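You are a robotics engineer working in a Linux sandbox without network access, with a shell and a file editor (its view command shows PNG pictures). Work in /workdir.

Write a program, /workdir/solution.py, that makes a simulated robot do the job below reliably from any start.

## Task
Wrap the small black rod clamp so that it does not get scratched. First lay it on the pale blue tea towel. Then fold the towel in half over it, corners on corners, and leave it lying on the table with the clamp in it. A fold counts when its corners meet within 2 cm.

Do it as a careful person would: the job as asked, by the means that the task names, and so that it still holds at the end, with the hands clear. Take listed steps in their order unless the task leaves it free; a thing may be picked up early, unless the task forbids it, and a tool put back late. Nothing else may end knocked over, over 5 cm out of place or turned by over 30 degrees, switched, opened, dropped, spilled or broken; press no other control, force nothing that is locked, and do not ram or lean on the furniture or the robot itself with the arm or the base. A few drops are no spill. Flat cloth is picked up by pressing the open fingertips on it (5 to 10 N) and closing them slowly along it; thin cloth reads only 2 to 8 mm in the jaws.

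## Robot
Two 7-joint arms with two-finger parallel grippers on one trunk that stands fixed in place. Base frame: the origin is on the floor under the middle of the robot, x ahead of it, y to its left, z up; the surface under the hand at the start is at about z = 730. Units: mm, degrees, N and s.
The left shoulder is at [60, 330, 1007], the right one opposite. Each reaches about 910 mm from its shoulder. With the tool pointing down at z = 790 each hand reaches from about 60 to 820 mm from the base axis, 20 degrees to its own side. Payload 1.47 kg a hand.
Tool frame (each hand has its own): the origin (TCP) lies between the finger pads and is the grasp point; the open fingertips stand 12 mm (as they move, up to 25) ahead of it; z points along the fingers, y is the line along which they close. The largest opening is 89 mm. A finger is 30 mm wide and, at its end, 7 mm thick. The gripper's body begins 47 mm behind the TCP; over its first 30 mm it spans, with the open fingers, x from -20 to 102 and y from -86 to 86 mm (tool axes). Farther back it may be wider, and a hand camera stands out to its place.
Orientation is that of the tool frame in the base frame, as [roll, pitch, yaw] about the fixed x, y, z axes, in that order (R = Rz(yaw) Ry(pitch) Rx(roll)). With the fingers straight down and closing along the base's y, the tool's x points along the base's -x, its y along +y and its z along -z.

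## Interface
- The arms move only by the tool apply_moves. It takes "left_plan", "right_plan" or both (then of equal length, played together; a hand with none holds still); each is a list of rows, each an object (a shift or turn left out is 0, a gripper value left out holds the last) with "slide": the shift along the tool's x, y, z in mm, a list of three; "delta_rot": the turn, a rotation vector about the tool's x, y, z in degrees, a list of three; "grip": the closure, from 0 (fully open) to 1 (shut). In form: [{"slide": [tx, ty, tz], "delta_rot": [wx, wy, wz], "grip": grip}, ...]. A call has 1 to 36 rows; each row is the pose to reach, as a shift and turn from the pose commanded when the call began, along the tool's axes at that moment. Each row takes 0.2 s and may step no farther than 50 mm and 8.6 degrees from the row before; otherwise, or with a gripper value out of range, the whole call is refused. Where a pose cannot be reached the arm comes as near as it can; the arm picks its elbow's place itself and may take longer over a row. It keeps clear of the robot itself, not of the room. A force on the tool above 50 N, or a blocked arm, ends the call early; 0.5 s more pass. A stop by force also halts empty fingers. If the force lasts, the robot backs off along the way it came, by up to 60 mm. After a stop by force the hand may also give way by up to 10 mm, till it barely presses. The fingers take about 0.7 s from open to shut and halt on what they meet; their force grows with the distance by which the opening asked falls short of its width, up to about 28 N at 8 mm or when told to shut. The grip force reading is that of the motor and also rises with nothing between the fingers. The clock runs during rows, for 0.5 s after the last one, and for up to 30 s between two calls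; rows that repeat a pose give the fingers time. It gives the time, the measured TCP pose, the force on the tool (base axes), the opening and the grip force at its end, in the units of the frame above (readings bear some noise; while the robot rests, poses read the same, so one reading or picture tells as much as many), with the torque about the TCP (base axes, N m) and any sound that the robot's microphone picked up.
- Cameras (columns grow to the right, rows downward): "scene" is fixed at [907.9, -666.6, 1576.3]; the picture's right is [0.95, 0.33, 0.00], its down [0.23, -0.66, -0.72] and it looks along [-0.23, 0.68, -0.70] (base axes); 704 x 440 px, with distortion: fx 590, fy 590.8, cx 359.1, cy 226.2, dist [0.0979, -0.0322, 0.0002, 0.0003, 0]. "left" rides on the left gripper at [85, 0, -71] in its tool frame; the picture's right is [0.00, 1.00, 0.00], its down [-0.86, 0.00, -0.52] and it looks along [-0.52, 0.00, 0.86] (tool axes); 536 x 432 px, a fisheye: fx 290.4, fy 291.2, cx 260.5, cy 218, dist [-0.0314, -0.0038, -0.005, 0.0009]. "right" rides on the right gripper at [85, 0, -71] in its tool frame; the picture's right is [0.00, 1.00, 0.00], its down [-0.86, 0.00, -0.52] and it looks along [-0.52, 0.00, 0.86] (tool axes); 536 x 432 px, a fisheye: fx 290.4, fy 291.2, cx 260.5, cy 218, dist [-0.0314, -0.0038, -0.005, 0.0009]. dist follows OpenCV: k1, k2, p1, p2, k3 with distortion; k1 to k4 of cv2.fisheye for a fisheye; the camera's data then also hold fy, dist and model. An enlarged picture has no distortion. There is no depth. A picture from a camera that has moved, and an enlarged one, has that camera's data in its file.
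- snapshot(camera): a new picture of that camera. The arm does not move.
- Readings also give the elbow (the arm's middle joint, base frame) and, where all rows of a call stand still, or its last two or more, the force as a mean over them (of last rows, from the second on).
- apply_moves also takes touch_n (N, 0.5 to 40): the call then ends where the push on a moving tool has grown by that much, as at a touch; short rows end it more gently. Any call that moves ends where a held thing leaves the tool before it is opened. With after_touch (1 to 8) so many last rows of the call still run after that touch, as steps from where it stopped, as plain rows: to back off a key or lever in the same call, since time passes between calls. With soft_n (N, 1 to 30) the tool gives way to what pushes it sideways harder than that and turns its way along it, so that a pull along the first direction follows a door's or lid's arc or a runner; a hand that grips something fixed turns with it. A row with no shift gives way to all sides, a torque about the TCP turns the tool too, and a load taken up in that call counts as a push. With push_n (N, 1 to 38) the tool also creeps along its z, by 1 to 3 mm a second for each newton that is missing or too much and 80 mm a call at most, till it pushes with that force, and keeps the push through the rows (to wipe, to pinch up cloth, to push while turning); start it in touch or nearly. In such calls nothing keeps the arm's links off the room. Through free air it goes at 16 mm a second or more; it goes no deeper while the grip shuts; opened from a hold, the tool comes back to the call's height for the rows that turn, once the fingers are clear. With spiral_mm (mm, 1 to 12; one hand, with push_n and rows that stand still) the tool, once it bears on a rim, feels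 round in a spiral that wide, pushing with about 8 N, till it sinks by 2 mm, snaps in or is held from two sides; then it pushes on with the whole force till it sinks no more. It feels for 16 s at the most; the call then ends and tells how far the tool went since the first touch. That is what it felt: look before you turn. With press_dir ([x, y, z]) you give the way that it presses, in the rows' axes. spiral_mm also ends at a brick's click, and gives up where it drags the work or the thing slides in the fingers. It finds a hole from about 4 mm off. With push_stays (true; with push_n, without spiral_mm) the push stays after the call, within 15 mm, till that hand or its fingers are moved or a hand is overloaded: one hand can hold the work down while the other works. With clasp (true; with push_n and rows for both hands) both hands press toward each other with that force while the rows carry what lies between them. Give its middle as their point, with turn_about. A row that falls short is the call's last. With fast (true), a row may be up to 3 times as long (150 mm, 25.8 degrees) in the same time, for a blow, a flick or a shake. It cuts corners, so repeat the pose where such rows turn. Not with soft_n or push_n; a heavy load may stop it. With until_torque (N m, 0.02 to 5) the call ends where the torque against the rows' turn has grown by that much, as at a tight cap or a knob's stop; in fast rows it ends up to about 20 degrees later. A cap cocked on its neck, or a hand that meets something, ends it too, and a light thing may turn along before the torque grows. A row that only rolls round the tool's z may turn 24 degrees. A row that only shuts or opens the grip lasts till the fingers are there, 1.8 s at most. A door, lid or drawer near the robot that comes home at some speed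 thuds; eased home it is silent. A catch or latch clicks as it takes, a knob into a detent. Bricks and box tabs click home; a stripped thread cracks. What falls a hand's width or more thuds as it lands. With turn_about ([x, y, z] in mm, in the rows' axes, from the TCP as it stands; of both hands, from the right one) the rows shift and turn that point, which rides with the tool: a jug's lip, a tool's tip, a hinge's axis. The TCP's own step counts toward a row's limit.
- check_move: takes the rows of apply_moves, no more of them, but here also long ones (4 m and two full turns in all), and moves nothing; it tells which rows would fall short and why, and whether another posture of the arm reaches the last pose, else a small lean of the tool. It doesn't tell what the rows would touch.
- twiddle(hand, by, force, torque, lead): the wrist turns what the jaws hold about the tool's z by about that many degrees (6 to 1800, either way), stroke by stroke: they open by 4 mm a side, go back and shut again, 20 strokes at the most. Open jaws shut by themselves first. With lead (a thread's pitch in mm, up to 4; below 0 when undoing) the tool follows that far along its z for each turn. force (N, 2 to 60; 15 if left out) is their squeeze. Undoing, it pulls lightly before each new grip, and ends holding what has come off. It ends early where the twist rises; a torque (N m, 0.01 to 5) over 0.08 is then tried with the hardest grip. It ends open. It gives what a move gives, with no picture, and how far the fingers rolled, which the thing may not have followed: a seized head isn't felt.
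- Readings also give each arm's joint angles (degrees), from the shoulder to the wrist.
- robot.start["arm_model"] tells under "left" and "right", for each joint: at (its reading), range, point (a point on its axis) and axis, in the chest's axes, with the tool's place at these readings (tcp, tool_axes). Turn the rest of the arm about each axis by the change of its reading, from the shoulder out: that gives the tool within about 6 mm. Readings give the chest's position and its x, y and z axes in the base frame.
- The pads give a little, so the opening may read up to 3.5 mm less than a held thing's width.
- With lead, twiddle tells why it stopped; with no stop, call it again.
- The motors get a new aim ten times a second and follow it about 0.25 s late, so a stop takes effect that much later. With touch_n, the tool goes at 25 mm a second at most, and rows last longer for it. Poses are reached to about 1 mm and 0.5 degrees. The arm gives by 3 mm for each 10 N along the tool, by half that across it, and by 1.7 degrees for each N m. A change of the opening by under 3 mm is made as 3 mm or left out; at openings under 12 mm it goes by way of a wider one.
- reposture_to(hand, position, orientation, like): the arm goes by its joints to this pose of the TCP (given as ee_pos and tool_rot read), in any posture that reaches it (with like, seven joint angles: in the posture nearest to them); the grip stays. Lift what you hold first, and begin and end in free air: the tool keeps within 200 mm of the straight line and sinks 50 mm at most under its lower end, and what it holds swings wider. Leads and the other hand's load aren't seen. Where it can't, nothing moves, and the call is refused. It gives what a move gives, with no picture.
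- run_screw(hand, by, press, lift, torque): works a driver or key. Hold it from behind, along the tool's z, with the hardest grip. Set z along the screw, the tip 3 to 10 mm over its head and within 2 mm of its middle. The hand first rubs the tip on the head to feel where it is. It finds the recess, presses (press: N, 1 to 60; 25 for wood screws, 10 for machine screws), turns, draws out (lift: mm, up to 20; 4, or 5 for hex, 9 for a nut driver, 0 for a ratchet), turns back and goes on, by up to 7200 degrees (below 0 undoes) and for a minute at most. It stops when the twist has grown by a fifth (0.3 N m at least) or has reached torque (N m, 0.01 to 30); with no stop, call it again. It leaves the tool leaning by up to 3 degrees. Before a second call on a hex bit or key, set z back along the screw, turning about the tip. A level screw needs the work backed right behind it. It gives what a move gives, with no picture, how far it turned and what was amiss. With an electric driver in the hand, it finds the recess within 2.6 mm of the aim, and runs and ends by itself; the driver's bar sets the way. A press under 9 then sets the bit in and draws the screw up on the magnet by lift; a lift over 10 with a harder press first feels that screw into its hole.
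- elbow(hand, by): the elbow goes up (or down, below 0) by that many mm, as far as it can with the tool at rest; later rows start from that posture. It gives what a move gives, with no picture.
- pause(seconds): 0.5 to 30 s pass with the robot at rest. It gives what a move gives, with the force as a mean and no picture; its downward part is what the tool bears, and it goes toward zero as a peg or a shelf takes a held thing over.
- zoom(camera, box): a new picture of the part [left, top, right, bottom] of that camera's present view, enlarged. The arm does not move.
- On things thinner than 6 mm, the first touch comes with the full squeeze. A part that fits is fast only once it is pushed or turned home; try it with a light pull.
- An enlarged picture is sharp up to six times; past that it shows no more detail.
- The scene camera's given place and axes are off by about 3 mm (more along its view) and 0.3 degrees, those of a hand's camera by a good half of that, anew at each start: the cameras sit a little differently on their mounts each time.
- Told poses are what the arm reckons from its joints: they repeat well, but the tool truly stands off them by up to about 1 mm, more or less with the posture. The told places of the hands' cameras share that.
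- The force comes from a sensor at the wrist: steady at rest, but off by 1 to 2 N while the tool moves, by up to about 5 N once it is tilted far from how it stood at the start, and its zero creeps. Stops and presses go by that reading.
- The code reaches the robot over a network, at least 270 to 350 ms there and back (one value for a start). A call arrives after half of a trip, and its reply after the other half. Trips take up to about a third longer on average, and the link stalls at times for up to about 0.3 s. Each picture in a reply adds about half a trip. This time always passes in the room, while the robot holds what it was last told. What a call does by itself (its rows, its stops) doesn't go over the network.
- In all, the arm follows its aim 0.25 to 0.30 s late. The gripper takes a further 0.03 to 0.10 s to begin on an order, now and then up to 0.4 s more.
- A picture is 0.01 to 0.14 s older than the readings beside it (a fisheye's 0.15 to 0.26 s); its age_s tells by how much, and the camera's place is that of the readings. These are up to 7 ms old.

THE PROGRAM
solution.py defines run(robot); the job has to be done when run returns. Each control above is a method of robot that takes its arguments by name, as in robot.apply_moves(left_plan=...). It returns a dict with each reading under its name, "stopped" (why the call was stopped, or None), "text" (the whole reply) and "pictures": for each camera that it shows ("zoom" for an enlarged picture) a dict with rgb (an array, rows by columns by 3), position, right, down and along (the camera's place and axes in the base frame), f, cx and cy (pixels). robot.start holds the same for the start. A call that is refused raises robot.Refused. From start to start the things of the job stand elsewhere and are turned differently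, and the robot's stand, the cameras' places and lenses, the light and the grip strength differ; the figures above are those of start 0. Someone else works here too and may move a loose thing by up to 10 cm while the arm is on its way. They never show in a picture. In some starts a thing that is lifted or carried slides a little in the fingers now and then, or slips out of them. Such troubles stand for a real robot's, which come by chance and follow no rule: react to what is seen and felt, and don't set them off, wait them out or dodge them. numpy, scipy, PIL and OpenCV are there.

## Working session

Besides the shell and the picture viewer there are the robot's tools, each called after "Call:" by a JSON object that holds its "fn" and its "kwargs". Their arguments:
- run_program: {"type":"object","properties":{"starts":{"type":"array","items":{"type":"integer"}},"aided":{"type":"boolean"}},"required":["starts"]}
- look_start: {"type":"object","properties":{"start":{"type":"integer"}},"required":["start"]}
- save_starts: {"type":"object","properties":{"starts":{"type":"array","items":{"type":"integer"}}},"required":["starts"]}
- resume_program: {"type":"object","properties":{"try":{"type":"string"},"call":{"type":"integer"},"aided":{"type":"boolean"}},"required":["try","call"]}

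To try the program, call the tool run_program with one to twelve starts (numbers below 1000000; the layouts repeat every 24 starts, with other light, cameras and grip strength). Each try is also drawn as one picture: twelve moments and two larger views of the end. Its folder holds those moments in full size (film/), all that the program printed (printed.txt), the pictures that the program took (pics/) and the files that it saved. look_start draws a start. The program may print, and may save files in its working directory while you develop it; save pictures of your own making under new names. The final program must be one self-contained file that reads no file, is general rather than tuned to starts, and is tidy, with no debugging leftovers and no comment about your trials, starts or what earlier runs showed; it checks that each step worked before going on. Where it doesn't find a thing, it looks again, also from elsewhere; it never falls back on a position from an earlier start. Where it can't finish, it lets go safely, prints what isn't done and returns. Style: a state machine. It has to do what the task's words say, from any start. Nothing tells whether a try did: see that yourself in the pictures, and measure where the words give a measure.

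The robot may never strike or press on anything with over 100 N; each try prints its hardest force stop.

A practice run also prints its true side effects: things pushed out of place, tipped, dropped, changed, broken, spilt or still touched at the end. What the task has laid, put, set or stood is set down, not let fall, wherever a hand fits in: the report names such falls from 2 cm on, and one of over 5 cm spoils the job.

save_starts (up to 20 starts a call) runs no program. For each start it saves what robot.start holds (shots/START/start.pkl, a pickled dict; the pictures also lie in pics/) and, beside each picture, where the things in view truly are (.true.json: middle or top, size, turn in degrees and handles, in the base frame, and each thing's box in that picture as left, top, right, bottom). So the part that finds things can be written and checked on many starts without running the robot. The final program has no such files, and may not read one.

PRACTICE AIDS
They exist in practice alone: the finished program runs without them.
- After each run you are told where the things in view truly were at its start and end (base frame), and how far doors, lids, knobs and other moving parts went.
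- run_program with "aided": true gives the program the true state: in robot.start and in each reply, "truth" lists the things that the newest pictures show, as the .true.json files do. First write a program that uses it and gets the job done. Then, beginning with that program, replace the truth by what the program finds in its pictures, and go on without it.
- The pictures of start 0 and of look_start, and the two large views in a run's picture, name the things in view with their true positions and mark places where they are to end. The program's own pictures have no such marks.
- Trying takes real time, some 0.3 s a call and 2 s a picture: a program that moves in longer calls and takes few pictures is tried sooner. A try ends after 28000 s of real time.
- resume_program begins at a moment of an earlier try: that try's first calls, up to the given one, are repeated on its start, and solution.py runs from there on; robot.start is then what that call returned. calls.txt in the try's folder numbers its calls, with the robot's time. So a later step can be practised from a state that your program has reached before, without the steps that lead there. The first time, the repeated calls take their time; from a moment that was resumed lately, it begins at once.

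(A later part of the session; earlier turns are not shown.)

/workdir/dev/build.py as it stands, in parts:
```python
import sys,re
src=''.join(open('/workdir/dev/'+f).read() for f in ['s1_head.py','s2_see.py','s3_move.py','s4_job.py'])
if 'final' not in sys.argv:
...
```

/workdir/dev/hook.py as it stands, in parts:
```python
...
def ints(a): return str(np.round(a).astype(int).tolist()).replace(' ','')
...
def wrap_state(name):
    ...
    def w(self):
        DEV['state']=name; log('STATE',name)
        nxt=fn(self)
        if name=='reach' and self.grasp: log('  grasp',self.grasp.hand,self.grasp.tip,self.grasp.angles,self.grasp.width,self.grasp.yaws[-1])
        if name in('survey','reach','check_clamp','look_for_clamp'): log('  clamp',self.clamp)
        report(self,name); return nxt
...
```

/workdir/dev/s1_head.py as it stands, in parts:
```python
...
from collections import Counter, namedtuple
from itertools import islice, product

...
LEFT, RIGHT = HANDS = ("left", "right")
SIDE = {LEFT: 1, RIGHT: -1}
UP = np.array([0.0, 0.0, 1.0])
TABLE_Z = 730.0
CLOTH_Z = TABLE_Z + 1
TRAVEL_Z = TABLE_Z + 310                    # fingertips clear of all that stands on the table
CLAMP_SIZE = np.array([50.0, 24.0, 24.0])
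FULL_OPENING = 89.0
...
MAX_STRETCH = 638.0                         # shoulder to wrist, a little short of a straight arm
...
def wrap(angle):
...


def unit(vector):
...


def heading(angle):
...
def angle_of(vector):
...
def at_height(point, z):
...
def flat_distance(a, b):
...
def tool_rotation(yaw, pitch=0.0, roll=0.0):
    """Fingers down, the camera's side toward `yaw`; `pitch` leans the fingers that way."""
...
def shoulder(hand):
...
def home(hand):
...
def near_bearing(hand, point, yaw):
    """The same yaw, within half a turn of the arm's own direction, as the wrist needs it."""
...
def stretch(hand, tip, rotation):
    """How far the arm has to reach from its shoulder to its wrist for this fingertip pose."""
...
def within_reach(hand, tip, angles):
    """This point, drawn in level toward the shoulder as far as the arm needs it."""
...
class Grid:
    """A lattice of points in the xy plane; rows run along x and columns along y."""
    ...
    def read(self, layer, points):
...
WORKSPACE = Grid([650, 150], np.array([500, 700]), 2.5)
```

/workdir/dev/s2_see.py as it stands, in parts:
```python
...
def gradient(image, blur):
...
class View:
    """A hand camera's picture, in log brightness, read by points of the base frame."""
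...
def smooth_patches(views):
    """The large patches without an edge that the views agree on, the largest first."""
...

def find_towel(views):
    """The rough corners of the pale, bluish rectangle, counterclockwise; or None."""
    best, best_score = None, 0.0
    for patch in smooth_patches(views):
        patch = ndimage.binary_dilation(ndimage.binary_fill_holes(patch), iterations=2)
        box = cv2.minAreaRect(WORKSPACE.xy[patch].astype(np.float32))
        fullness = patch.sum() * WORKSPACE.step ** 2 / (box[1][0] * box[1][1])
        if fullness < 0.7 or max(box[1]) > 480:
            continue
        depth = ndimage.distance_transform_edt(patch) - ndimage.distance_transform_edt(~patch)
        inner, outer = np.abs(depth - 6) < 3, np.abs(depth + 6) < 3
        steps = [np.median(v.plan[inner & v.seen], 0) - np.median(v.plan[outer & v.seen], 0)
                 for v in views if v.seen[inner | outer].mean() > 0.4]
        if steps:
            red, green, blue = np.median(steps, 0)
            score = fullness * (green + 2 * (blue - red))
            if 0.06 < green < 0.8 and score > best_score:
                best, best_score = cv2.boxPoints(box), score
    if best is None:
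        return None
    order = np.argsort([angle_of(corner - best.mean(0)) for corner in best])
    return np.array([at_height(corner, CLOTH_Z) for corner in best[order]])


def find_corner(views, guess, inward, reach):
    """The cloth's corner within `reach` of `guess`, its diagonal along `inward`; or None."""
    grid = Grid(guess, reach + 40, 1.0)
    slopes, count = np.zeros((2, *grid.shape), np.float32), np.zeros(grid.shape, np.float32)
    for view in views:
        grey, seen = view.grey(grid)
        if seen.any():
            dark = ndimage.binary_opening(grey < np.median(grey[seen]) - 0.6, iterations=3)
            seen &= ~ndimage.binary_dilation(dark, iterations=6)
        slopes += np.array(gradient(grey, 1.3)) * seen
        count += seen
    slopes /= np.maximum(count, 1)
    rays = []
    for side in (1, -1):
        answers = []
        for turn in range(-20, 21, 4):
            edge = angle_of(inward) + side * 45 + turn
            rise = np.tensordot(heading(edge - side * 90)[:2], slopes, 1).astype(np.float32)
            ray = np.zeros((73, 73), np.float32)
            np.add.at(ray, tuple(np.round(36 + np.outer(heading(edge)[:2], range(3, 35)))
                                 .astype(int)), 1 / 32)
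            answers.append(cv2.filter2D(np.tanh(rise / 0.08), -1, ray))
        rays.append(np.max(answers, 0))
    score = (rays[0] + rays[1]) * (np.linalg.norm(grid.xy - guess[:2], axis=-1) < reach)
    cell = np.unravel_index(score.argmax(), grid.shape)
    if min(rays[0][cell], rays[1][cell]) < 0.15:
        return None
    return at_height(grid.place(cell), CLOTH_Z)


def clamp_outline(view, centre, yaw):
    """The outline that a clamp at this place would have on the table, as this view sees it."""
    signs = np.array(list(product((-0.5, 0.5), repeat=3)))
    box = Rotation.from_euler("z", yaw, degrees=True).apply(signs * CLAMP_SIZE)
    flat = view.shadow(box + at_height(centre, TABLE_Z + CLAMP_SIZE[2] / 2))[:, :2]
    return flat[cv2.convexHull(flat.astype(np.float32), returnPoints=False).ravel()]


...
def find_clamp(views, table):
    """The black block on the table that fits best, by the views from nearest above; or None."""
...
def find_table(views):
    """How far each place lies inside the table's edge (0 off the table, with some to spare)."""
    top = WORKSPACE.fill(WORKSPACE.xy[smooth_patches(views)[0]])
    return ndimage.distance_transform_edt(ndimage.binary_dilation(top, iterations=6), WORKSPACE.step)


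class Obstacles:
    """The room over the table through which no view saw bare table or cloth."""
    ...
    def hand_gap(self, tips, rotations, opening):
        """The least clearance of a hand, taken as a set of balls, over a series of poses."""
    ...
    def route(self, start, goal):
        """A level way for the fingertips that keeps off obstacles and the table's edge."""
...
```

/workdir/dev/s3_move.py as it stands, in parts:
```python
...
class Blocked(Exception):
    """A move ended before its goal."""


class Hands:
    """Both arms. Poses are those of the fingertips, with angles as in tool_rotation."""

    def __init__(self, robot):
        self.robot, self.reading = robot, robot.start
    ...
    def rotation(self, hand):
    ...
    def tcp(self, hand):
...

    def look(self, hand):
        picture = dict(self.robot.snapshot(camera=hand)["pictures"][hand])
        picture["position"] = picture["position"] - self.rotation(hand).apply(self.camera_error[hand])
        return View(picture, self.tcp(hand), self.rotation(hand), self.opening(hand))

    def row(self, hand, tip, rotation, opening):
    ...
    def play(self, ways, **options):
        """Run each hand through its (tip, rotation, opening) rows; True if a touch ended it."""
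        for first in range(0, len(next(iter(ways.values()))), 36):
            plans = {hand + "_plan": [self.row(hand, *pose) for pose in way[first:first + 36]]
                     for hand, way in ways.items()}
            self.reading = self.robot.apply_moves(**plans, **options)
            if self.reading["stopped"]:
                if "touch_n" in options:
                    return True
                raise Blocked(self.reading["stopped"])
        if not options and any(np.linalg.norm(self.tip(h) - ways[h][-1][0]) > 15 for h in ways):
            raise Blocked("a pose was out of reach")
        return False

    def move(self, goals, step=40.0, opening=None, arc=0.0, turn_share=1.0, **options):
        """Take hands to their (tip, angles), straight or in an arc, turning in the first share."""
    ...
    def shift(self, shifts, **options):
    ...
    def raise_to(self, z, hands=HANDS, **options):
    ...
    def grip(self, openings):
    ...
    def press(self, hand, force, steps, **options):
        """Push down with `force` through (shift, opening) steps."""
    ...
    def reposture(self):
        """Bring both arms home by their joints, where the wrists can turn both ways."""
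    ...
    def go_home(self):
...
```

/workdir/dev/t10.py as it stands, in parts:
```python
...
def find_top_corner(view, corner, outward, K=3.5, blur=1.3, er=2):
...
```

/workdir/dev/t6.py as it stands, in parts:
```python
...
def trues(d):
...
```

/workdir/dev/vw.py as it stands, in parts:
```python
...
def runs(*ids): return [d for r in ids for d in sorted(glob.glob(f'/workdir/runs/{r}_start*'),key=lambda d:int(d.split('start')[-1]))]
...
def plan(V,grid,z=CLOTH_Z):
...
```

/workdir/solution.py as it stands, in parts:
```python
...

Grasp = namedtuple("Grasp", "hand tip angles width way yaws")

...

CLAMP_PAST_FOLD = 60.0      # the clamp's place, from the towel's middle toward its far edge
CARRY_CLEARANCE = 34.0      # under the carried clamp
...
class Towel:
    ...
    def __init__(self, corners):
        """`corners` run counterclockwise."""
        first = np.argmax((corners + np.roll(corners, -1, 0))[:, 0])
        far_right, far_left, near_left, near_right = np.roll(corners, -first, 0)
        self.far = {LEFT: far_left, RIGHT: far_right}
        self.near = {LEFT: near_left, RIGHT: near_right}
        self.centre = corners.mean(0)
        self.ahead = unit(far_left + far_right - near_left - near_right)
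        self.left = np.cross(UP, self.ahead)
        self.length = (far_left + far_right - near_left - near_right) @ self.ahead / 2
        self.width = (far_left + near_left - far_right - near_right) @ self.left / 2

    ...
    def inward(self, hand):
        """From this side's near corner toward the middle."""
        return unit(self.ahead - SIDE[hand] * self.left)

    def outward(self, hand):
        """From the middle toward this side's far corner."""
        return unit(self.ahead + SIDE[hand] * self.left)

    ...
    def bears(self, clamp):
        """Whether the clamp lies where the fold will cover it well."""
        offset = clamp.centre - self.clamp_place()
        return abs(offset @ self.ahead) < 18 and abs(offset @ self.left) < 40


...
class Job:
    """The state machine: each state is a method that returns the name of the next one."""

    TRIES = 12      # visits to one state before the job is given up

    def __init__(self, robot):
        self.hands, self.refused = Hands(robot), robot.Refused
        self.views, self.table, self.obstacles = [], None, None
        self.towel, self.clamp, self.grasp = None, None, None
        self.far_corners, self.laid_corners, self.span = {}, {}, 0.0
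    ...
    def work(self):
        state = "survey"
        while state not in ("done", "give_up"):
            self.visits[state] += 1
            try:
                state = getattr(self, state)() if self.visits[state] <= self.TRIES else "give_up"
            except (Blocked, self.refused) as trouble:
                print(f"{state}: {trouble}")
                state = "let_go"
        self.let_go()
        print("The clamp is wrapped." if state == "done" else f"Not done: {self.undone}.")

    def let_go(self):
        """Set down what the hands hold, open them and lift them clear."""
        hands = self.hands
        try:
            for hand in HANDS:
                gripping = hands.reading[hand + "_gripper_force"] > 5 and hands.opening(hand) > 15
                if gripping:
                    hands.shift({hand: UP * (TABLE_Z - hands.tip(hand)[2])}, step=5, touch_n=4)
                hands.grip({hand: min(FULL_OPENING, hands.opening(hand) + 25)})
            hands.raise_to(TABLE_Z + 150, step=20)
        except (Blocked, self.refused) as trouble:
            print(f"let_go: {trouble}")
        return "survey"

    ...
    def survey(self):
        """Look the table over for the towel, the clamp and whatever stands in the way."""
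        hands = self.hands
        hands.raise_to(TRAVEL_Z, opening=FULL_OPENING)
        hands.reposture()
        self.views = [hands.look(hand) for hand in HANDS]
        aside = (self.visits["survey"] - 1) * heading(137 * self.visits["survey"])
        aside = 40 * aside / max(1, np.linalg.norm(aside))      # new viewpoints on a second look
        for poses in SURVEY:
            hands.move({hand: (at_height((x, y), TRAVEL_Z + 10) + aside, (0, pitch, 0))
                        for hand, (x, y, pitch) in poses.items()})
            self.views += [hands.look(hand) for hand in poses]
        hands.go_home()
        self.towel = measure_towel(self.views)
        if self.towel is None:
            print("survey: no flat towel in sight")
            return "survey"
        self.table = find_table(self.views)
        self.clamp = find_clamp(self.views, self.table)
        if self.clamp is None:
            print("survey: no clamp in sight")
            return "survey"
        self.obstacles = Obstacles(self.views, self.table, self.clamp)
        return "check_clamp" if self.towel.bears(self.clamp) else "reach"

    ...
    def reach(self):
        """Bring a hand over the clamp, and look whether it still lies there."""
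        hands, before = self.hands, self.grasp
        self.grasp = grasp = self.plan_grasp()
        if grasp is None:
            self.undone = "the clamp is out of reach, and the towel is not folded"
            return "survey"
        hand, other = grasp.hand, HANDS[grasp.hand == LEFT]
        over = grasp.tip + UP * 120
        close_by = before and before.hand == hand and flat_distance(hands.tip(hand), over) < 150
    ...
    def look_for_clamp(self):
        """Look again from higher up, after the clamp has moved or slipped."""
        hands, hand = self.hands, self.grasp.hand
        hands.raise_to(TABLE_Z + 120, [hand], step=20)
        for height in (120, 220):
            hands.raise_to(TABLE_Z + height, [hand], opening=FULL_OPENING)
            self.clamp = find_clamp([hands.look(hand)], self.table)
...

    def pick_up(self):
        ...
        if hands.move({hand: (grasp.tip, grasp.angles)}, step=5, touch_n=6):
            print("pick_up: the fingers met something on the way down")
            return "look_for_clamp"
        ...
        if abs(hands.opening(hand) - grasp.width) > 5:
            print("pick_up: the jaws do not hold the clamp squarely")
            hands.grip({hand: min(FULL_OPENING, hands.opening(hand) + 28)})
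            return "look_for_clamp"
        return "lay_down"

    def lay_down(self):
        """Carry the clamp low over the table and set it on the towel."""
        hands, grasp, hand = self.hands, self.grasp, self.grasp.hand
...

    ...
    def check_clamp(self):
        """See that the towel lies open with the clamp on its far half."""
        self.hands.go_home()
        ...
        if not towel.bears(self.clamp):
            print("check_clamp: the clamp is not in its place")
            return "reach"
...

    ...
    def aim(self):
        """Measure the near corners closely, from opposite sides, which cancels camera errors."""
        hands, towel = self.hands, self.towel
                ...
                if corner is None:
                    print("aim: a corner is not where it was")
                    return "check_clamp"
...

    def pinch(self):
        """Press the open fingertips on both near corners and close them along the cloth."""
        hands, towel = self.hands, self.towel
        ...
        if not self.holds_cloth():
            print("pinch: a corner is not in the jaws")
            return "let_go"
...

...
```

```bash
cd /workdir/dev; mkdir -p old; cp s?_*.py old/; python3 - <<'E'
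s=open('s2_see.py').read()
a=s.index('def find_towel'); b=s.index('def find_corner')
s=s[:a]+'''def pale_rectangles(views):
    """The rough corners, counterclockwise, of each pale rectangle; the bluest comes first."""
    found = []
    for patch in smooth_patches(views):
        patch = ndimage.binary_dilation(ndimage.binary_fill_holes(patch), iterations=2)
        box = cv2.minAreaRect(WORKSPACE.xy[patch].astype(np.float32))
        fullness = patch.sum() * WORKSPACE.step ** 2 / (box[1][0] * box[1][1])
        if fullness < 0.7 or max(box[1]) > 480:
            continue
        depth = ndimage.distance_transform_edt(patch) - ndimage.distance_transform_edt(~patch)
        inner, outer = np.abs(depth - 6) < 3, np.abs(depth + 6) < 3
        steps = [np.median(v.plan[inner & v.seen], 0) - np.median(v.plan[outer & v.seen], 0)
                 for v in views if min(v.seen[inner].mean(), v.seen[outer].mean()) > 0.4]
        red, green, blue = np.median(steps, 0) if steps else (0, 0, 0)
        if 0.06 < green < 0.8:
            corners = sorted(cv2.boxPoints(box), key=lambda corner: angle_of(corner - box[0]))
            found.append((fullness * (green + 2 * (blue - red)),
                          np.array([at_height(corner, CLOTH_Z) for corner in corners])))
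    return [corners for _, corners in sorted(found, key=lambda entry: -entry[0])]


'''+s[b:]
a=s.index('def clamp_outline')
s=s[:a]+'''def find_top_corner(view, guess, outward):
    """Where the upper of two layers ends: the outermost point of its plain face; or None."""
    grid = Grid(guess - 25 * outward, 65, 1.0)
    grey, seen = view.grey(grid)
    slope = np.hypot(*gradient(grey, 1.0))
    middle = np.linalg.norm(grid.xy - (guess - 60 * outward)[:2], axis=-1) < 18
    plain = seen & (slope < 2.6 * np.median(slope[middle]))
    labels, _ = ndimage.label(ndimage.binary_opening(plain, iterations=2))
    face = grid.xy[labels == np.bincount(labels[middle], minlength=2)[1:].argmax() + 1]
    if len(face) == 0:
        return None
    return at_height(face[np.argmax(face @ outward[:2])], CLOTH_Z) + 5 * outward


'''+s[a:]
s=s.replace('''    return ndimage.distance_transform_edt(ndimage.binary_dilation(top, iterations=6), WORKSPACE.step)
''','''    top = ndimage.binary_dilation(top, iterations=6)
    return ndimage.distance_transform_edt(top, WORKSPACE.step)
''')
open('s2_see.py','w').write(s)

s=open('s3_move.py').read()
s=s.replace('''    """A move ended before its goal."""

''','''    """A move ended before its goal."""


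class Slipped(Blocked):
    """A move ended because a hand lost what it held."""

''')
s=s.replace('''        picture["position"] = picture["position"] - self.rotation(hand).apply(self.camera_error[hand])
        return View(picture, self.tcp(hand), self.rotation(hand), self.opening(hand))''','''        rotation = self.rotation(hand)
        picture["position"] = picture["position"] - rotation.apply(self.camera_error[hand])
        return View(picture, self.tcp(hand), rotation, self.opening(hand))''')
s=s.replace('''            if self.reading["stopped"]:
                if "touch_n" in options:
                    return True
                raise Blocked(self.reading["stopped"])
''','''            stopped = self.reading["stopped"]
            if stopped and "left the tool" in stopped:
                raise Slipped(stopped)
            if stopped and "touch_n" in options:
                return True
            if stopped:
                raise Blocked(stopped)
''')
s=s.replace('''    def look(self, hand):
''','''    def squeeze(self, hand):
        return self.reading[hand + "_gripper_force"]

    def look(self, hand):
''')
open('s3_move.py','w').write(s)
E
cat > s4_job.py <<'E'


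# ---------------------------------------------------------------- the job

Grasp = namedtuple("Grasp", "hand tip angles width way yaws")

# Survey poses (x, y, pitch): from far apart, so that the views also tell how high things are.
SURVEY = [{LEFT: (440, 600, 28), RIGHT: (480, -400, 28)}, {LEFT: (610, 560, 10)},
          {LEFT: (650, 330, 20), RIGHT: (560, -260, 20)}, {LEFT: (600, 80, 10)},
          {LEFT: (450, 100, 28)}, {LEFT: (490, 350, 30)}]

CLAMP_PAST_FOLD = 60.0      # the clamp's place, from the towel's middle toward its far edge
CARRY_CLEARANCE = 34.0      # under the carried clamp: low, in case it slips
JAW_PLAY = 28.0             # how much wider than the clamp the jaws open

# The left jaws close along the diagonal and turn the corner up. The right jaws lean, close
# across the diagonal and bow the corner.
PINCH_FORCE = 7.0
PINCH_OPENING = {LEFT: 40.0, RIGHT: 31.0}
PINCH_INSET = {LEFT: 27.0, RIGHT: 30.0}     # the jaws' middle, from the corner along the diagonal
HOLD_HEIGHT = 45.0
TAKE_UP = {LEFT: (9, 3), RIGHT: (25, 2)}    # how far lifting draws the far corners (back, right)

# Tool angles (yaw from the folding direction, pitch, roll) at each stage of the fold.
PINCH_ANGLES = {LEFT: (-135, 0, 0), RIGHT: (45, 40, 0)}
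HOLD_ANGLES = {LEFT: (-113, 0, 0), RIGHT: (23, 0, 0)}
LAY_ANGLES = {LEFT: (-45, 0, -35), RIGHT: (-45, -32, 0)}
SMOOTH_ANGLES = {LEFT: (-45, 0, 0), RIGHT: (45, 0, 0)}

# The fingertips' places (short of the far edge, above the cloth) at the end of the fold: to see
# the far corners, to draw the slack out of the top layer, and to let its corners fall forward.
LOOK_PLACE = {LEFT: (58, 28), RIGHT: (71, 32)}
DRAW_PLACE = {LEFT: (28, 22), RIGHT: (40, 32)}
RELEASE_PLACE = {LEFT: (28, 10), RIGHT: (49, 18)}
LAY_SPREAD = 13.0           # how much further apart the hands are there than at the pinch
LAY_OFFSET = 7.0            # how far their middle is right of the towel's
LEFT_FLAP = 38.5            # how far beyond the fingertips the left corner comes to lie
EDGE_TENSION = 3.0

CREASE_INSET = 35.0         # where the pinch leaves a crease, from the corner along the diagonal
NEAT_GAP, ALLOWED_GAP = 13.0, 20.0          # between two corners that are to meet


class Towel:
    """The open towel's corners, named as the robot faces it, and its own directions."""

    def __init__(self, corners):
        """`corners` run counterclockwise."""
        first = np.argmax((corners + np.roll(corners, -1, 0))[:, 0])
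        far_right, far_left, near_left, near_right = np.roll(corners, -first, 0)
        self.far = {LEFT: far_left, RIGHT: far_right}
        self.near = {LEFT: near_left, RIGHT: near_right}
        self.centre = corners.mean(0)
        self.ahead = unit(far_left + far_right - near_left - near_right)
        self.left = np.cross(UP, self.ahead)
        self.length = (far_left + far_right - near_left - near_right) @ self.ahead / 2
        self.area = cv2.contourArea(corners[:, :2].astype(np.float32))

    def angles(self, relative):
        return np.add(relative, [angle_of(self.ahead), 0, 0])

    def inward(self, hand):
        """From this side's near corner toward the middle."""
        return unit(self.ahead - SIDE[hand] * self.left)

    def outward(self, hand):
        """From the middle toward this side's far corner."""
        return unit(self.ahead + SIDE[hand] * self.left)

    def clamp_place(self):
        return self.centre + CLAMP_PAST_FOLD * self.ahead

    def bears(self, clamp):
        """Whether the clamp lies where the fold will cover it well."""
        offset = clamp.centre - self.clamp_place()
        return abs(offset @ self.ahead) < 18 and abs(offset @ self.left) < 40


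def find_towel(views, known):
    """The towel, if it lies open: with four corners, and as large as it is `known` to be."""
    for rough in pale_rectangles(views):
        corners = [find_corner(views, corner, rough.mean(0) - corner, 35) for corner in rough]
        if all(corner is not None for corner in corners):
            towel = Towel(np.array(corners))
            if known is None or towel.area > 0.8 * known.area:
                return towel
    return None


class Job:
    """The state machine: each state is a method that returns the name of the next one."""

    TRIES = 12          # visits to one state before the job is given up
    SEARCHES = 3        # surveys in a row that find nothing to go on with
    SMOOTHINGS = 3      # passes over the corners of one fold
    AFTER_SLIP = {"lay_down": "look_for_clamp", "look_for_clamp": "look_for_clamp",
                  "fold": "lay_back", "align": "release"}

    def __init__(self, robot):
        self.hands, self.refused = Hands(robot), robot.Refused
        self.table = self.obstacles = self.towel = self.clamp = self.grasp = None
        self.span = 0.0             # between the hands at the pinch
        self.fold_start = {}        # the fingertips' places when the fold began
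        self.far_corners = {}       # of the lower layer
        self.to_smooth = {}         # top corners, where they would be if they lay flat
        self.searches = self.smoothings = 0
        self.undone = "the clamp is not on the towel, and the towel is not folded"

    def work(self):
        state, visits = "survey", Counter()
        while state not in ("done", "give_up"):
            visits[state] += 1
            try:
                state = getattr(self, state)() if visits[state] <= self.TRIES else "give_up"
            except Slipped:
                print(f"{state}: a hand lost its hold")
                state = self.AFTER_SLIP.get(state, "let_go")
            except (Blocked, self.refused) as trouble:
                print(f"{state}: {trouble}")
                state = "let_go"
        self.let_go()
        print("The clamp is wrapped." if state == "done" else f"Not done: {self.undone}.")

    def let_go(self):
        """Set down what the hands hold, open them and lift them clear."""
        hands = self.hands
        for hand in HANDS:
            try:
                if hands.squeeze(hand) > 5 and hands.opening(hand) > CLAMP_SIZE[1] / 2:
                    hands.shift({hand: UP * (TABLE_Z - hands.tip(hand)[2])}, step=5, touch_n=4)
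                hands.grip({hand: hands.opening(hand) + JAW_PLAY})
                hands.raise_to(TABLE_Z + 150, [hand], step=20)
            except (Blocked, self.refused) as trouble:
                print(f"let_go: {trouble}")
        return "survey"

    # ------------------------------------------------------------ the clamp

    def survey(self):
        """Look the table over for the towel, the clamp and whatever stands in the way."""
        hands = self.hands
        if self.searches == self.SEARCHES:
            return "give_up"
        aside = 40 * heading(135 * self.searches) if self.searches else 0       # new viewpoints
        self.searches += 1
        hands.raise_to(TRAVEL_Z, opening=FULL_OPENING)
        hands.reposture()
        views = [hands.look(hand) for hand in HANDS]
        for poses in SURVEY:
            hands.move({hand: (at_height((x, y), TRAVEL_Z + 10) + aside, (0, pitch, 0))
                        for hand, (x, y, pitch) in poses.items()})
            views += [hands.look(hand) for hand in poses]
        hands.go_home()
        towel = find_towel(views, self.towel)
        if towel is None:
            print("survey: no open towel in sight")
            return "survey"
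        self.towel, self.table = towel, find_table(views)
        self.clamp = find_clamp(views, self.table)
        if self.clamp is None:
            print("survey: no clamp in sight")
            return "survey"
        self.obstacles, self.searches = Obstacles(views, self.table, self.clamp), 0
        return "check_clamp" if towel.bears(self.clamp) else "reach"

    def plan_grasp(self):
        """The hand and its pose that take the clamp to the towel with the most room; or None."""
        clamp, best, best_cost = self.clamp, None, np.inf
        level = self.obstacles.route(at_height(clamp.centre, CLOTH_Z + 5 + CARRY_CLEARANCE),
                                     self.towel.clamp_place())
        turned = np.clip(np.linspace(-0.7, 1, len(level)), 0, 1)
        choices = product(HANDS, range(0, 360, 90), range(-30, 31, 10), (0, 180))
        for hand, turn, pitch, flip in choices:
            width = CLAMP_SIZE[0] if turn % 180 else CLAMP_SIZE[1]
            way = level + UP * 15 * abs(np.sin(np.radians(pitch)))
            tip = way[0] - UP * CARRY_CLEARANCE
            first = near_bearing(hand, tip, clamp.yaw + turn)
            last = near_bearing(hand, way[-1], angle_of(self.towel.left) + turn + flip)
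            yaws = first + (last - first) * turned
            twist = max(abs(yaws[k] - angle_of(way[k] - shoulder(hand))) for k in (0, -1))
            column = [tip + UP * z for z in (0, 25, 60, 120)]
            tips = column + list(way[::3]) + [way[-1] + UP * 40]
            rotations = [tool_rotation(yaw, pitch) for yaw in [first] * 4 + [*yaws[::3], last]]
            if twist > 150 or max(map(partial(stretch, hand), tips, rotations)) > MAX_STRETCH:
                continue
            gap = min(self.obstacles.hand_gap(column, rotations, width + JAW_PLAY),
                      self.obstacles.hand_gap(tips, rotations, width))
            cost = (3 * max(0, 15 - gap) + 0.5 * abs(pitch) + 0.6 * width + 0.1 * twist
                    + 0.05 * abs(last - first) + 0.05 * flat_distance(tip, shoulder(hand)))
            if cost < best_cost:
                best, best_cost = Grasp(hand, tip, (first, pitch, 0), width, way, yaws), cost
        return best

    def reach(self):
        """Bring a hand over the clamp, and look whether it still lies there."""
        hands, before = self.hands, self.grasp
        self.undone = "the clamp is not in its place on the towel, and the towel is not folded"
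        self.grasp = grasp = self.plan_grasp()
        if grasp is None:
            print("reach: the clamp is out of reach")
            return "survey"
        hand, other = grasp.hand, HANDS[grasp.hand == LEFT]
        over = grasp.tip + UP * 120
        close_by = before and before.hand == hand and flat_distance(hands.tip(hand), over) < 150
        if close_by and hands.tip(hand)[2] < TRAVEL_Z:
            hands.raise_to(over[2], [hand])
        else:
            hands.raise_to(TRAVEL_Z)
            high = within_reach(hand, at_height(over, TRAVEL_Z), grasp.angles)
            hands.move({hand: (high, grasp.angles), other: (home(other), (0, 0, 0))})
        hands.move({hand: (over, grasp.angles)}, opening=grasp.width + JAW_PLAY)
        for height in (40, 0):
            planned, self.clamp = self.clamp, find_clamp([hands.look(hand)], self.table)
            if self.clamp is None:
                return "look_for_clamp"
            turn = wrap(2 * (self.clamp.yaw - planned.yaw)) / 2
            if flat_distance(self.clamp.centre, planned.centre) > 12 or abs(turn) > 15:
                return "reach"
            grasp = grasp._replace(tip=at_height(self.clamp.centre, grasp.tip[2]),
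                                   angles=np.add(grasp.angles, [turn, 0, 0]))
            if height:
                hands.move({hand: (grasp.tip + UP * height, grasp.angles)}, step=20)
        self.grasp = grasp
        return "pick_up"

    def look_for_clamp(self):
        """Look again from higher up, after the clamp has moved or slipped."""
        hands, hand = self.hands, self.grasp.hand
        hands.raise_to(TABLE_Z + 120, [hand], step=20)
        for height in (120, 220):
            hands.raise_to(TABLE_Z + height, [hand], opening=FULL_OPENING)
            self.clamp = find_clamp([hands.look(hand)], self.table)
            if self.clamp is not None:
                return "reach"
        return "survey"

    def pick_up(self):
        """Lower the jaws round the clamp and shut them."""
        hands, grasp, hand = self.hands, self.grasp, self.grasp.hand
        if hands.move({hand: (grasp.tip, grasp.angles)}, step=5, touch_n=6):
            print("pick_up: the fingers met something on the way down")
            return "look_for_clamp"
        hands.grip({hand: 0})
        if abs(hands.opening(hand) - grasp.width) > 5:
            print("pick_up: the jaws do not hold the clamp squarely")
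            hands.grip({hand: hands.opening(hand) + JAW_PLAY})
            return "look_for_clamp"
        return "lay_down"

    def lay_down(self):
        """Carry the clamp low over the table and set it on the towel."""
        hands, grasp, hand = self.hands, self.grasp, self.grasp.hand
        hands.shift({hand: UP * CARRY_CLEARANCE}, step=9)
        poses = np.vstack([np.r_[hands.tip(hand), hands.angles(hand)[0]],
                           np.c_[grasp.way, grasp.yaws][1:]])
        steps = np.diff(poses, axis=0)
        effort = np.maximum(np.linalg.norm(steps[:, :3], axis=1) / 20, np.abs(steps[:, 3]) / 7)
        progress = np.r_[0, np.cumsum(effort + 1e-6)]
        marks = np.linspace(0, progress[-1], int(progress[-1]) + 2)[1:]
        rows = np.transpose([np.interp(marks, progress, column) for column in poses.T])
        pitch = grasp.angles[1]
        hands.play({hand: [(row[:3], tool_rotation(row[3], pitch), None) for row in rows]})
        hands.shift({hand: -UP * (CARRY_CLEARANCE + 4)}, step=4, touch_n=4)
        hands.grip({hand: grasp.width + 18})
        hands.shift({hand: UP * 40}, step=15)
        return "check_clamp"

    def check_clamp(self):
        """See that the towel lies open with the clamp on its far half."""
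        hands, centre, views = self.hands, at_height(self.towel.centre, TABLE_Z + 250), []
        hands.go_home()
        for ahead, pitch in ((-110, 15), (-20, 25)):
            hands.move({hand: (centre + [ahead, 130 * SIDE[hand], 0], (0, pitch, 0))
                        for hand in HANDS})
            views += [hands.look(hand) for hand in HANDS]
        towel, self.clamp = find_towel(views, self.towel), find_clamp(views, self.table)
        if towel is None or self.clamp is None:
            return "survey"
        self.towel = towel
        if not towel.bears(self.clamp):
            print("check_clamp: the clamp is not in its place")
            return "reach"
        self.undone = "the towel is not folded in half over the clamp"
        return "aim"

    # ------------------------------------------------------------ the towel

    def aim(self):
        """Measure the near corners closely, from opposite sides, which cancels camera errors."""
        hands, towel = self.hands, self.towel
        found = {hand: [] for hand in HANDS}
        for turn in (180, 0):
            hands.move({hand: (towel.near[hand] + UP * 100, towel.angles((yaw + turn, 0, 0)))
                        for hand, (yaw, _, _) in PINCH_ANGLES.items()})
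            for hand in HANDS:
                corner = find_corner([hands.look(hand)], towel.near[hand], towel.inward(hand), 20)
                if corner is None:
                    print("aim: a corner is not where it was")
                    return "check_clamp"
                found[hand].append(corner)
        for hand, (behind, ahead) in found.items():
            hands.camera_error[hand] += hands.rotation(hand).inv().apply(ahead - behind) / 2
            towel.near[hand] = (ahead + behind) / 2
        return "pinch"

    def pinch(self):
        """Press the open fingertips on both near corners and close them along the cloth."""
        hands, towel = self.hands, self.towel
        hands.grip(PINCH_OPENING)
        for height in (70, 5):
            goals = {}
            for hand in HANDS:
                lean = np.sin(np.radians(PINCH_ANGLES[hand][1]))
                tip = towel.near[hand] + towel.inward(hand) * PINCH_INSET[hand]
                goals[hand] = (tip + UP * (height + 15 * lean), towel.angles(PINCH_ANGLES[hand]))
            hands.move(goals, step=25)
        rest = [(0, None)] * 8
        hands.press(RIGHT, PINCH_FORCE, rest, push_stays=True)
        hands.press(LEFT, PINCH_FORCE, rest)
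        for hand, wide in PINCH_OPENING.items():
            follow = towel.inward(hand) / 2 * (hand == LEFT)    # keeps the inner finger still
            openings = [*np.arange(wide, 7, -3.2)[1:], 0, 0, 0]
            hands.press(hand, PINCH_FORCE, [(follow * (wide - o), o) for o in openings])
        hands.shift({hand: UP * 15 - 2 * SIDE[hand] * towel.left for hand in HANDS}, step=5)
        if not self.holds_corners():
            print("pinch: a corner is not in the jaws")
            return "let_go"
        self.span = (hands.tip(LEFT) - hands.tip(RIGHT)) @ towel.left
        return "fold"

    def holds_corners(self):
        return all(0.5 < self.hands.opening(hand) < 10 for hand in HANDS)

    def hold_poses(self, height):
        """The hands' poses at this height over the places where the fold begins."""
        return {hand: (at_height(tip, CLOTH_Z + height), self.towel.angles(HOLD_ANGLES[hand]))
                for hand, tip in self.fold_start.items()}

    def lay_poses(self, places):
        """The hands' poses at these places by the far corners."""
        far = self.far_corners
        across = unit(far[LEFT] - far[RIGHT])
        ahead, middle = np.cross(across, UP), (far[LEFT] + far[RIGHT]) / 2
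        poses = {}
        for hand, (short, height) in places.items():
            sideways = SIDE[hand] * (self.span + LAY_SPREAD) / 2 - LAY_OFFSET
            poses[hand] = (middle + sideways * across - short * ahead + height * UP,
                           self.towel.angles(LAY_ANGLES[hand]))
        return poses

    def fold(self):
        """Draw the towel within reach, and carry the near corners over toward the far ones."""
        hands, towel = self.hands, self.towel
        for drag in range(40, 300, 5):
            self.far_corners = {
                hand: towel.far[hand] - (drag + back) * towel.ahead - right * towel.left
                for hand, (back, right) in TAKE_UP.items()}
            if all(stretch(hand, tip + 35 * towel.outward(hand), tool_rotation(*angles))
                   < MAX_STRETCH for hand, (tip, angles) in self.lay_poses(DRAW_PLACE).items()):
                break
        self.fold_start = {hand: hands.tip(hand) for hand in HANDS}
        hands.move(self.hold_poses(HOLD_HEIGHT), step=4)
        self.fold_start = {hand: hands.tip(hand) - drag * towel.ahead for hand in HANDS}
        hands.move(self.hold_poses(HOLD_HEIGHT), step=12)
        hands.move(self.lay_poses(LOOK_PLACE), step=10, arc=38, turn_share=0.75)
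        return "align" if self.holds_corners() else "lay_back"

    def lay_back(self):
        """With one corner lost, carry the other back, so that the towel lies open again."""
        hands, poses = self.hands, self.hold_poses(HOLD_HEIGHT)
        way = flat_distance(hands.tip(LEFT), self.fold_start[LEFT])
        hands.move(poses, step=10, arc=way / 4)
        hands.move(self.hold_poses(12), step=8)
        return "let_go"

    def align(self):
        """Look where the far corners have come to lie, and bring the held ones over them."""
        hands, towel = self.hands, self.towel
        for hand, guess in self.far_corners.items():
            corner = find_corner([hands.look(hand)], guess, -towel.outward(hand), 30)
            if corner is not None:
                self.far_corners[hand] = corner
        hands.move(self.lay_poses(DRAW_PLACE), step=8)
        hands.move(self.lay_poses(RELEASE_PLACE), step=5)
        hands.shift({hand: 5 * SIDE[hand] * towel.left for hand in HANDS},
                    step=0.3, touch_n=EDGE_TENSION)
        return "release"

    def release(self):
        """Open the jaws and draw them off over the corners, which fall forward."""
        hands, towel = self.hands, self.towel
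        left_corner = at_height(hands.tip(LEFT) + LEFT_FLAP * towel.outward(LEFT), CLOTH_Z)
        self.to_smooth, self.smoothings = {LEFT: left_corner, RIGHT: self.far_corners[RIGHT]}, 0
        follow = {LEFT: hands.rotation(LEFT).apply([0, 0.5, 0]), RIGHT: 0}  # off the cloth below
        hands.play({hand: [(hands.tip(hand) + follow[hand] * opening, hands.rotation(hand), opening)
                           for opening in (12, 18, 24)] for hand in HANDS})
        hands.shift({hand: 40 * towel.outward(hand) + 15 * UP for hand in HANDS}, step=6)
        hands.move({hand: (hands.tip(hand) + 45 * UP, towel.angles((LAY_ANGLES[hand][0], 0, 0)))
                    for hand in HANDS}, step=15)
        return "smooth"

    def stroke(self, hand, inset, angles, opening):
        """Brush a top corner outward, and come down `inset` from it."""
        outward = self.towel.outward(hand)
        self.hands.grip({hand: opening})
        for back, height, step in ((60, 60, 40), (60, 14, 25), (16, 13, 6), (0, 3, 4)):
            tip = self.to_smooth[hand] - (inset + back) * outward + height * UP
            self.hands.move({hand: (tip, self.towel.angles(angles))}, step=step)

    def smooth(self):
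        """Stroke the top corners flat. A crease is worked out by bending it the other way."""
        hands = self.hands
        for hand in self.to_smooth:
            if hand == RIGHT and not self.smoothings:       # only bowed, not creased
                self.stroke(hand, 15, (LAY_ANGLES[hand][0], 0, 0), 0)
            else:
                wide, follow = 36, -self.towel.outward(hand) / 2
                self.stroke(hand, CREASE_INSET, SMOOTH_ANGLES[hand], wide)
                hands.press(hand, 5, [(0, None)] * 5)
                hands.press(hand, 5, [(follow * c, wide - c) for c in np.linspace(3.5, 17, 5)])
                self.far_corners[hand] = self.far_corners[hand] + 10 * follow
            hands.shift({hand: UP * 60}, step=10)
        self.smoothings += 1
        return "inspect"

    def inspect(self):
        """See that the towel is halved, that the clamp is hidden and that the corners meet."""
        hands, towel = self.hands, self.towel
        hands.move({hand: (corner + 90 * UP - 30 * towel.ahead, towel.angles((0, 0, 0)))
                    for hand, corner in self.far_corners.items()}, opening=FULL_OPENING)
        views, gaps, self.to_smooth = [hands.look(hand) for hand in HANDS], [], {}
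        for hand, view in zip(HANDS, views):
            outward, guess = towel.outward(hand), self.far_corners[hand]
            fold = guess - towel.length / 2 * towel.ahead
            top = find_top_corner(view, guess, outward)
            if top is None or find_corner(views, fold, towel.inward(hand), 35) is None:
                print("inspect: the towel does not lie in half")
                return "survey"
            below = find_corner([view], guess, -outward, 13)
            self.far_corners[hand] = below = guess if below is None else below
            gaps.append(flat_distance(top, below))
            if gaps[-1] > NEAT_GAP and (below - top) @ outward > NEAT_GAP / 2:
                self.to_smooth[hand] = (top + below) / 2
        if find_clamp(views, self.table) is not None:
            self.undone = "the clamp is not inside the folded towel"
            return "give_up"
        self.undone = f"the towel is folded, but its corners are {max(gaps):.0f} mm apart"
        if self.to_smooth and self.smoothings < self.SMOOTHINGS:
            return "smooth"
        print(f"The corners meet within {gaps[0]:.0f} mm (left) and {gaps[1]:.0f} mm (right).")
        return "done" if max(gaps) <= ALLOWED_GAP else "give_up"


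def run(robot):
    Job(robot).work()
E
sed -i 's/^from itertools import islice, product/from functools import partial\nfrom itertools import islice, product/' s1_head.py
sed -i "s/if name=='reach' and self.grasp/if name=='reach' and self.grasp is not None/" hook.py
python3 build.py; awk 'length>100{print FILENAME": "FNR}' s?_*.py
cat > t11.py <<'E'
from t9 import *
out=[]
for d in runs(*sys.argv[1].split(',')):
    T=trues(d); vs=[mk(w) for w in views(d,'inspect')[-6:-4]]; K=T['smooth']; line=str(num(d))
    table=np.ones(WORKSPACE.shape)*(WORKSPACE.xy[...,0]>350)
    for V,k,j,s in zip(vs,(0,3),(1,2),(1,-1)):
        o=unit(u+s*v); g=T['fold'][k]-5*o*(s>0); f=find_corner(vs,g-151*u,unit(u-s*v),35)
        top=find_top_corner(V,g,o); b=find_corner([V],g,-o,13); b=g if b is None else b
        gap=flat_distance(top,b)
        line+=' | %s %d/%d%s'%('None' if f is None else ints((B@(f-g+151*u))[:2]),gap,np.linalg.norm(K[j]-K[k]),'*'*int(gap>13 and (b-top)@o>6.5))
    out.append(line+(' CLAMP' if find_clamp(vs,table) else ''))
for i in range(0,len(out),3): print(''.join(o.ljust(45) for o in out[i:i+3]))
E
python3 t11.py 031,032,051
```

```text
0 | -6,30 4/2 | None 2/2                     3 | -5,8 8/6 | 6,5 10/14                     7 | 8,8 0/2 | 12,6 26/25*                    
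8 | -2,-3 6/8 | 12,-3 2/4                    9 | -5,5 4/3 | None 7/4                      20 | -3,-1 17/15* | None 1/3                 
1 | -5,6 4/5 | None 9/4                      2 | -4,3 3/4 | None 9/8                      4 | -5,5 1/2 | -3,-34 4/6                    
5 | -5,2 1/2 | 4,4 5/9                       10 | 1,22 25/27* | None 16/15*               12 | -1,4 2/2 | None 6/12                    
13 | -6,-4 15/16* | 6,-4 2/10                14 | -3,-1 13/16* | None 1/9                 15 | -7,-2 19/23* | None 2/5                 
16 | -6,1 2/4 | None 7/10                    17 | -8,-8 2/5 | 5,-3 1/2                    19 | -3,-2 8/11 | None 1/3                   
3 | -8,-3 7/8 | None 2/3                     6 | -1,-3 8/6 | None 3/13                    7 | 6,2 5/5 | -10,-33 21/21                  
10 | -7,34 0/3 | None 2/10                   11 | -4,-4 2/4 | None 1/9                    13 | -4,24 0/2 | None 5/17                   
15 | -3,2 1/3 | None 20/17                   18 | 2,2 3/2 | None 2/15                     20 | 0,1 3/3 | None 2/17                     
21 | -4,5 1/3 | None 0/4                     22 | -6,0 0/3 | None 3/18                    23 | -5,2 36/30* | None 20/16*               
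```

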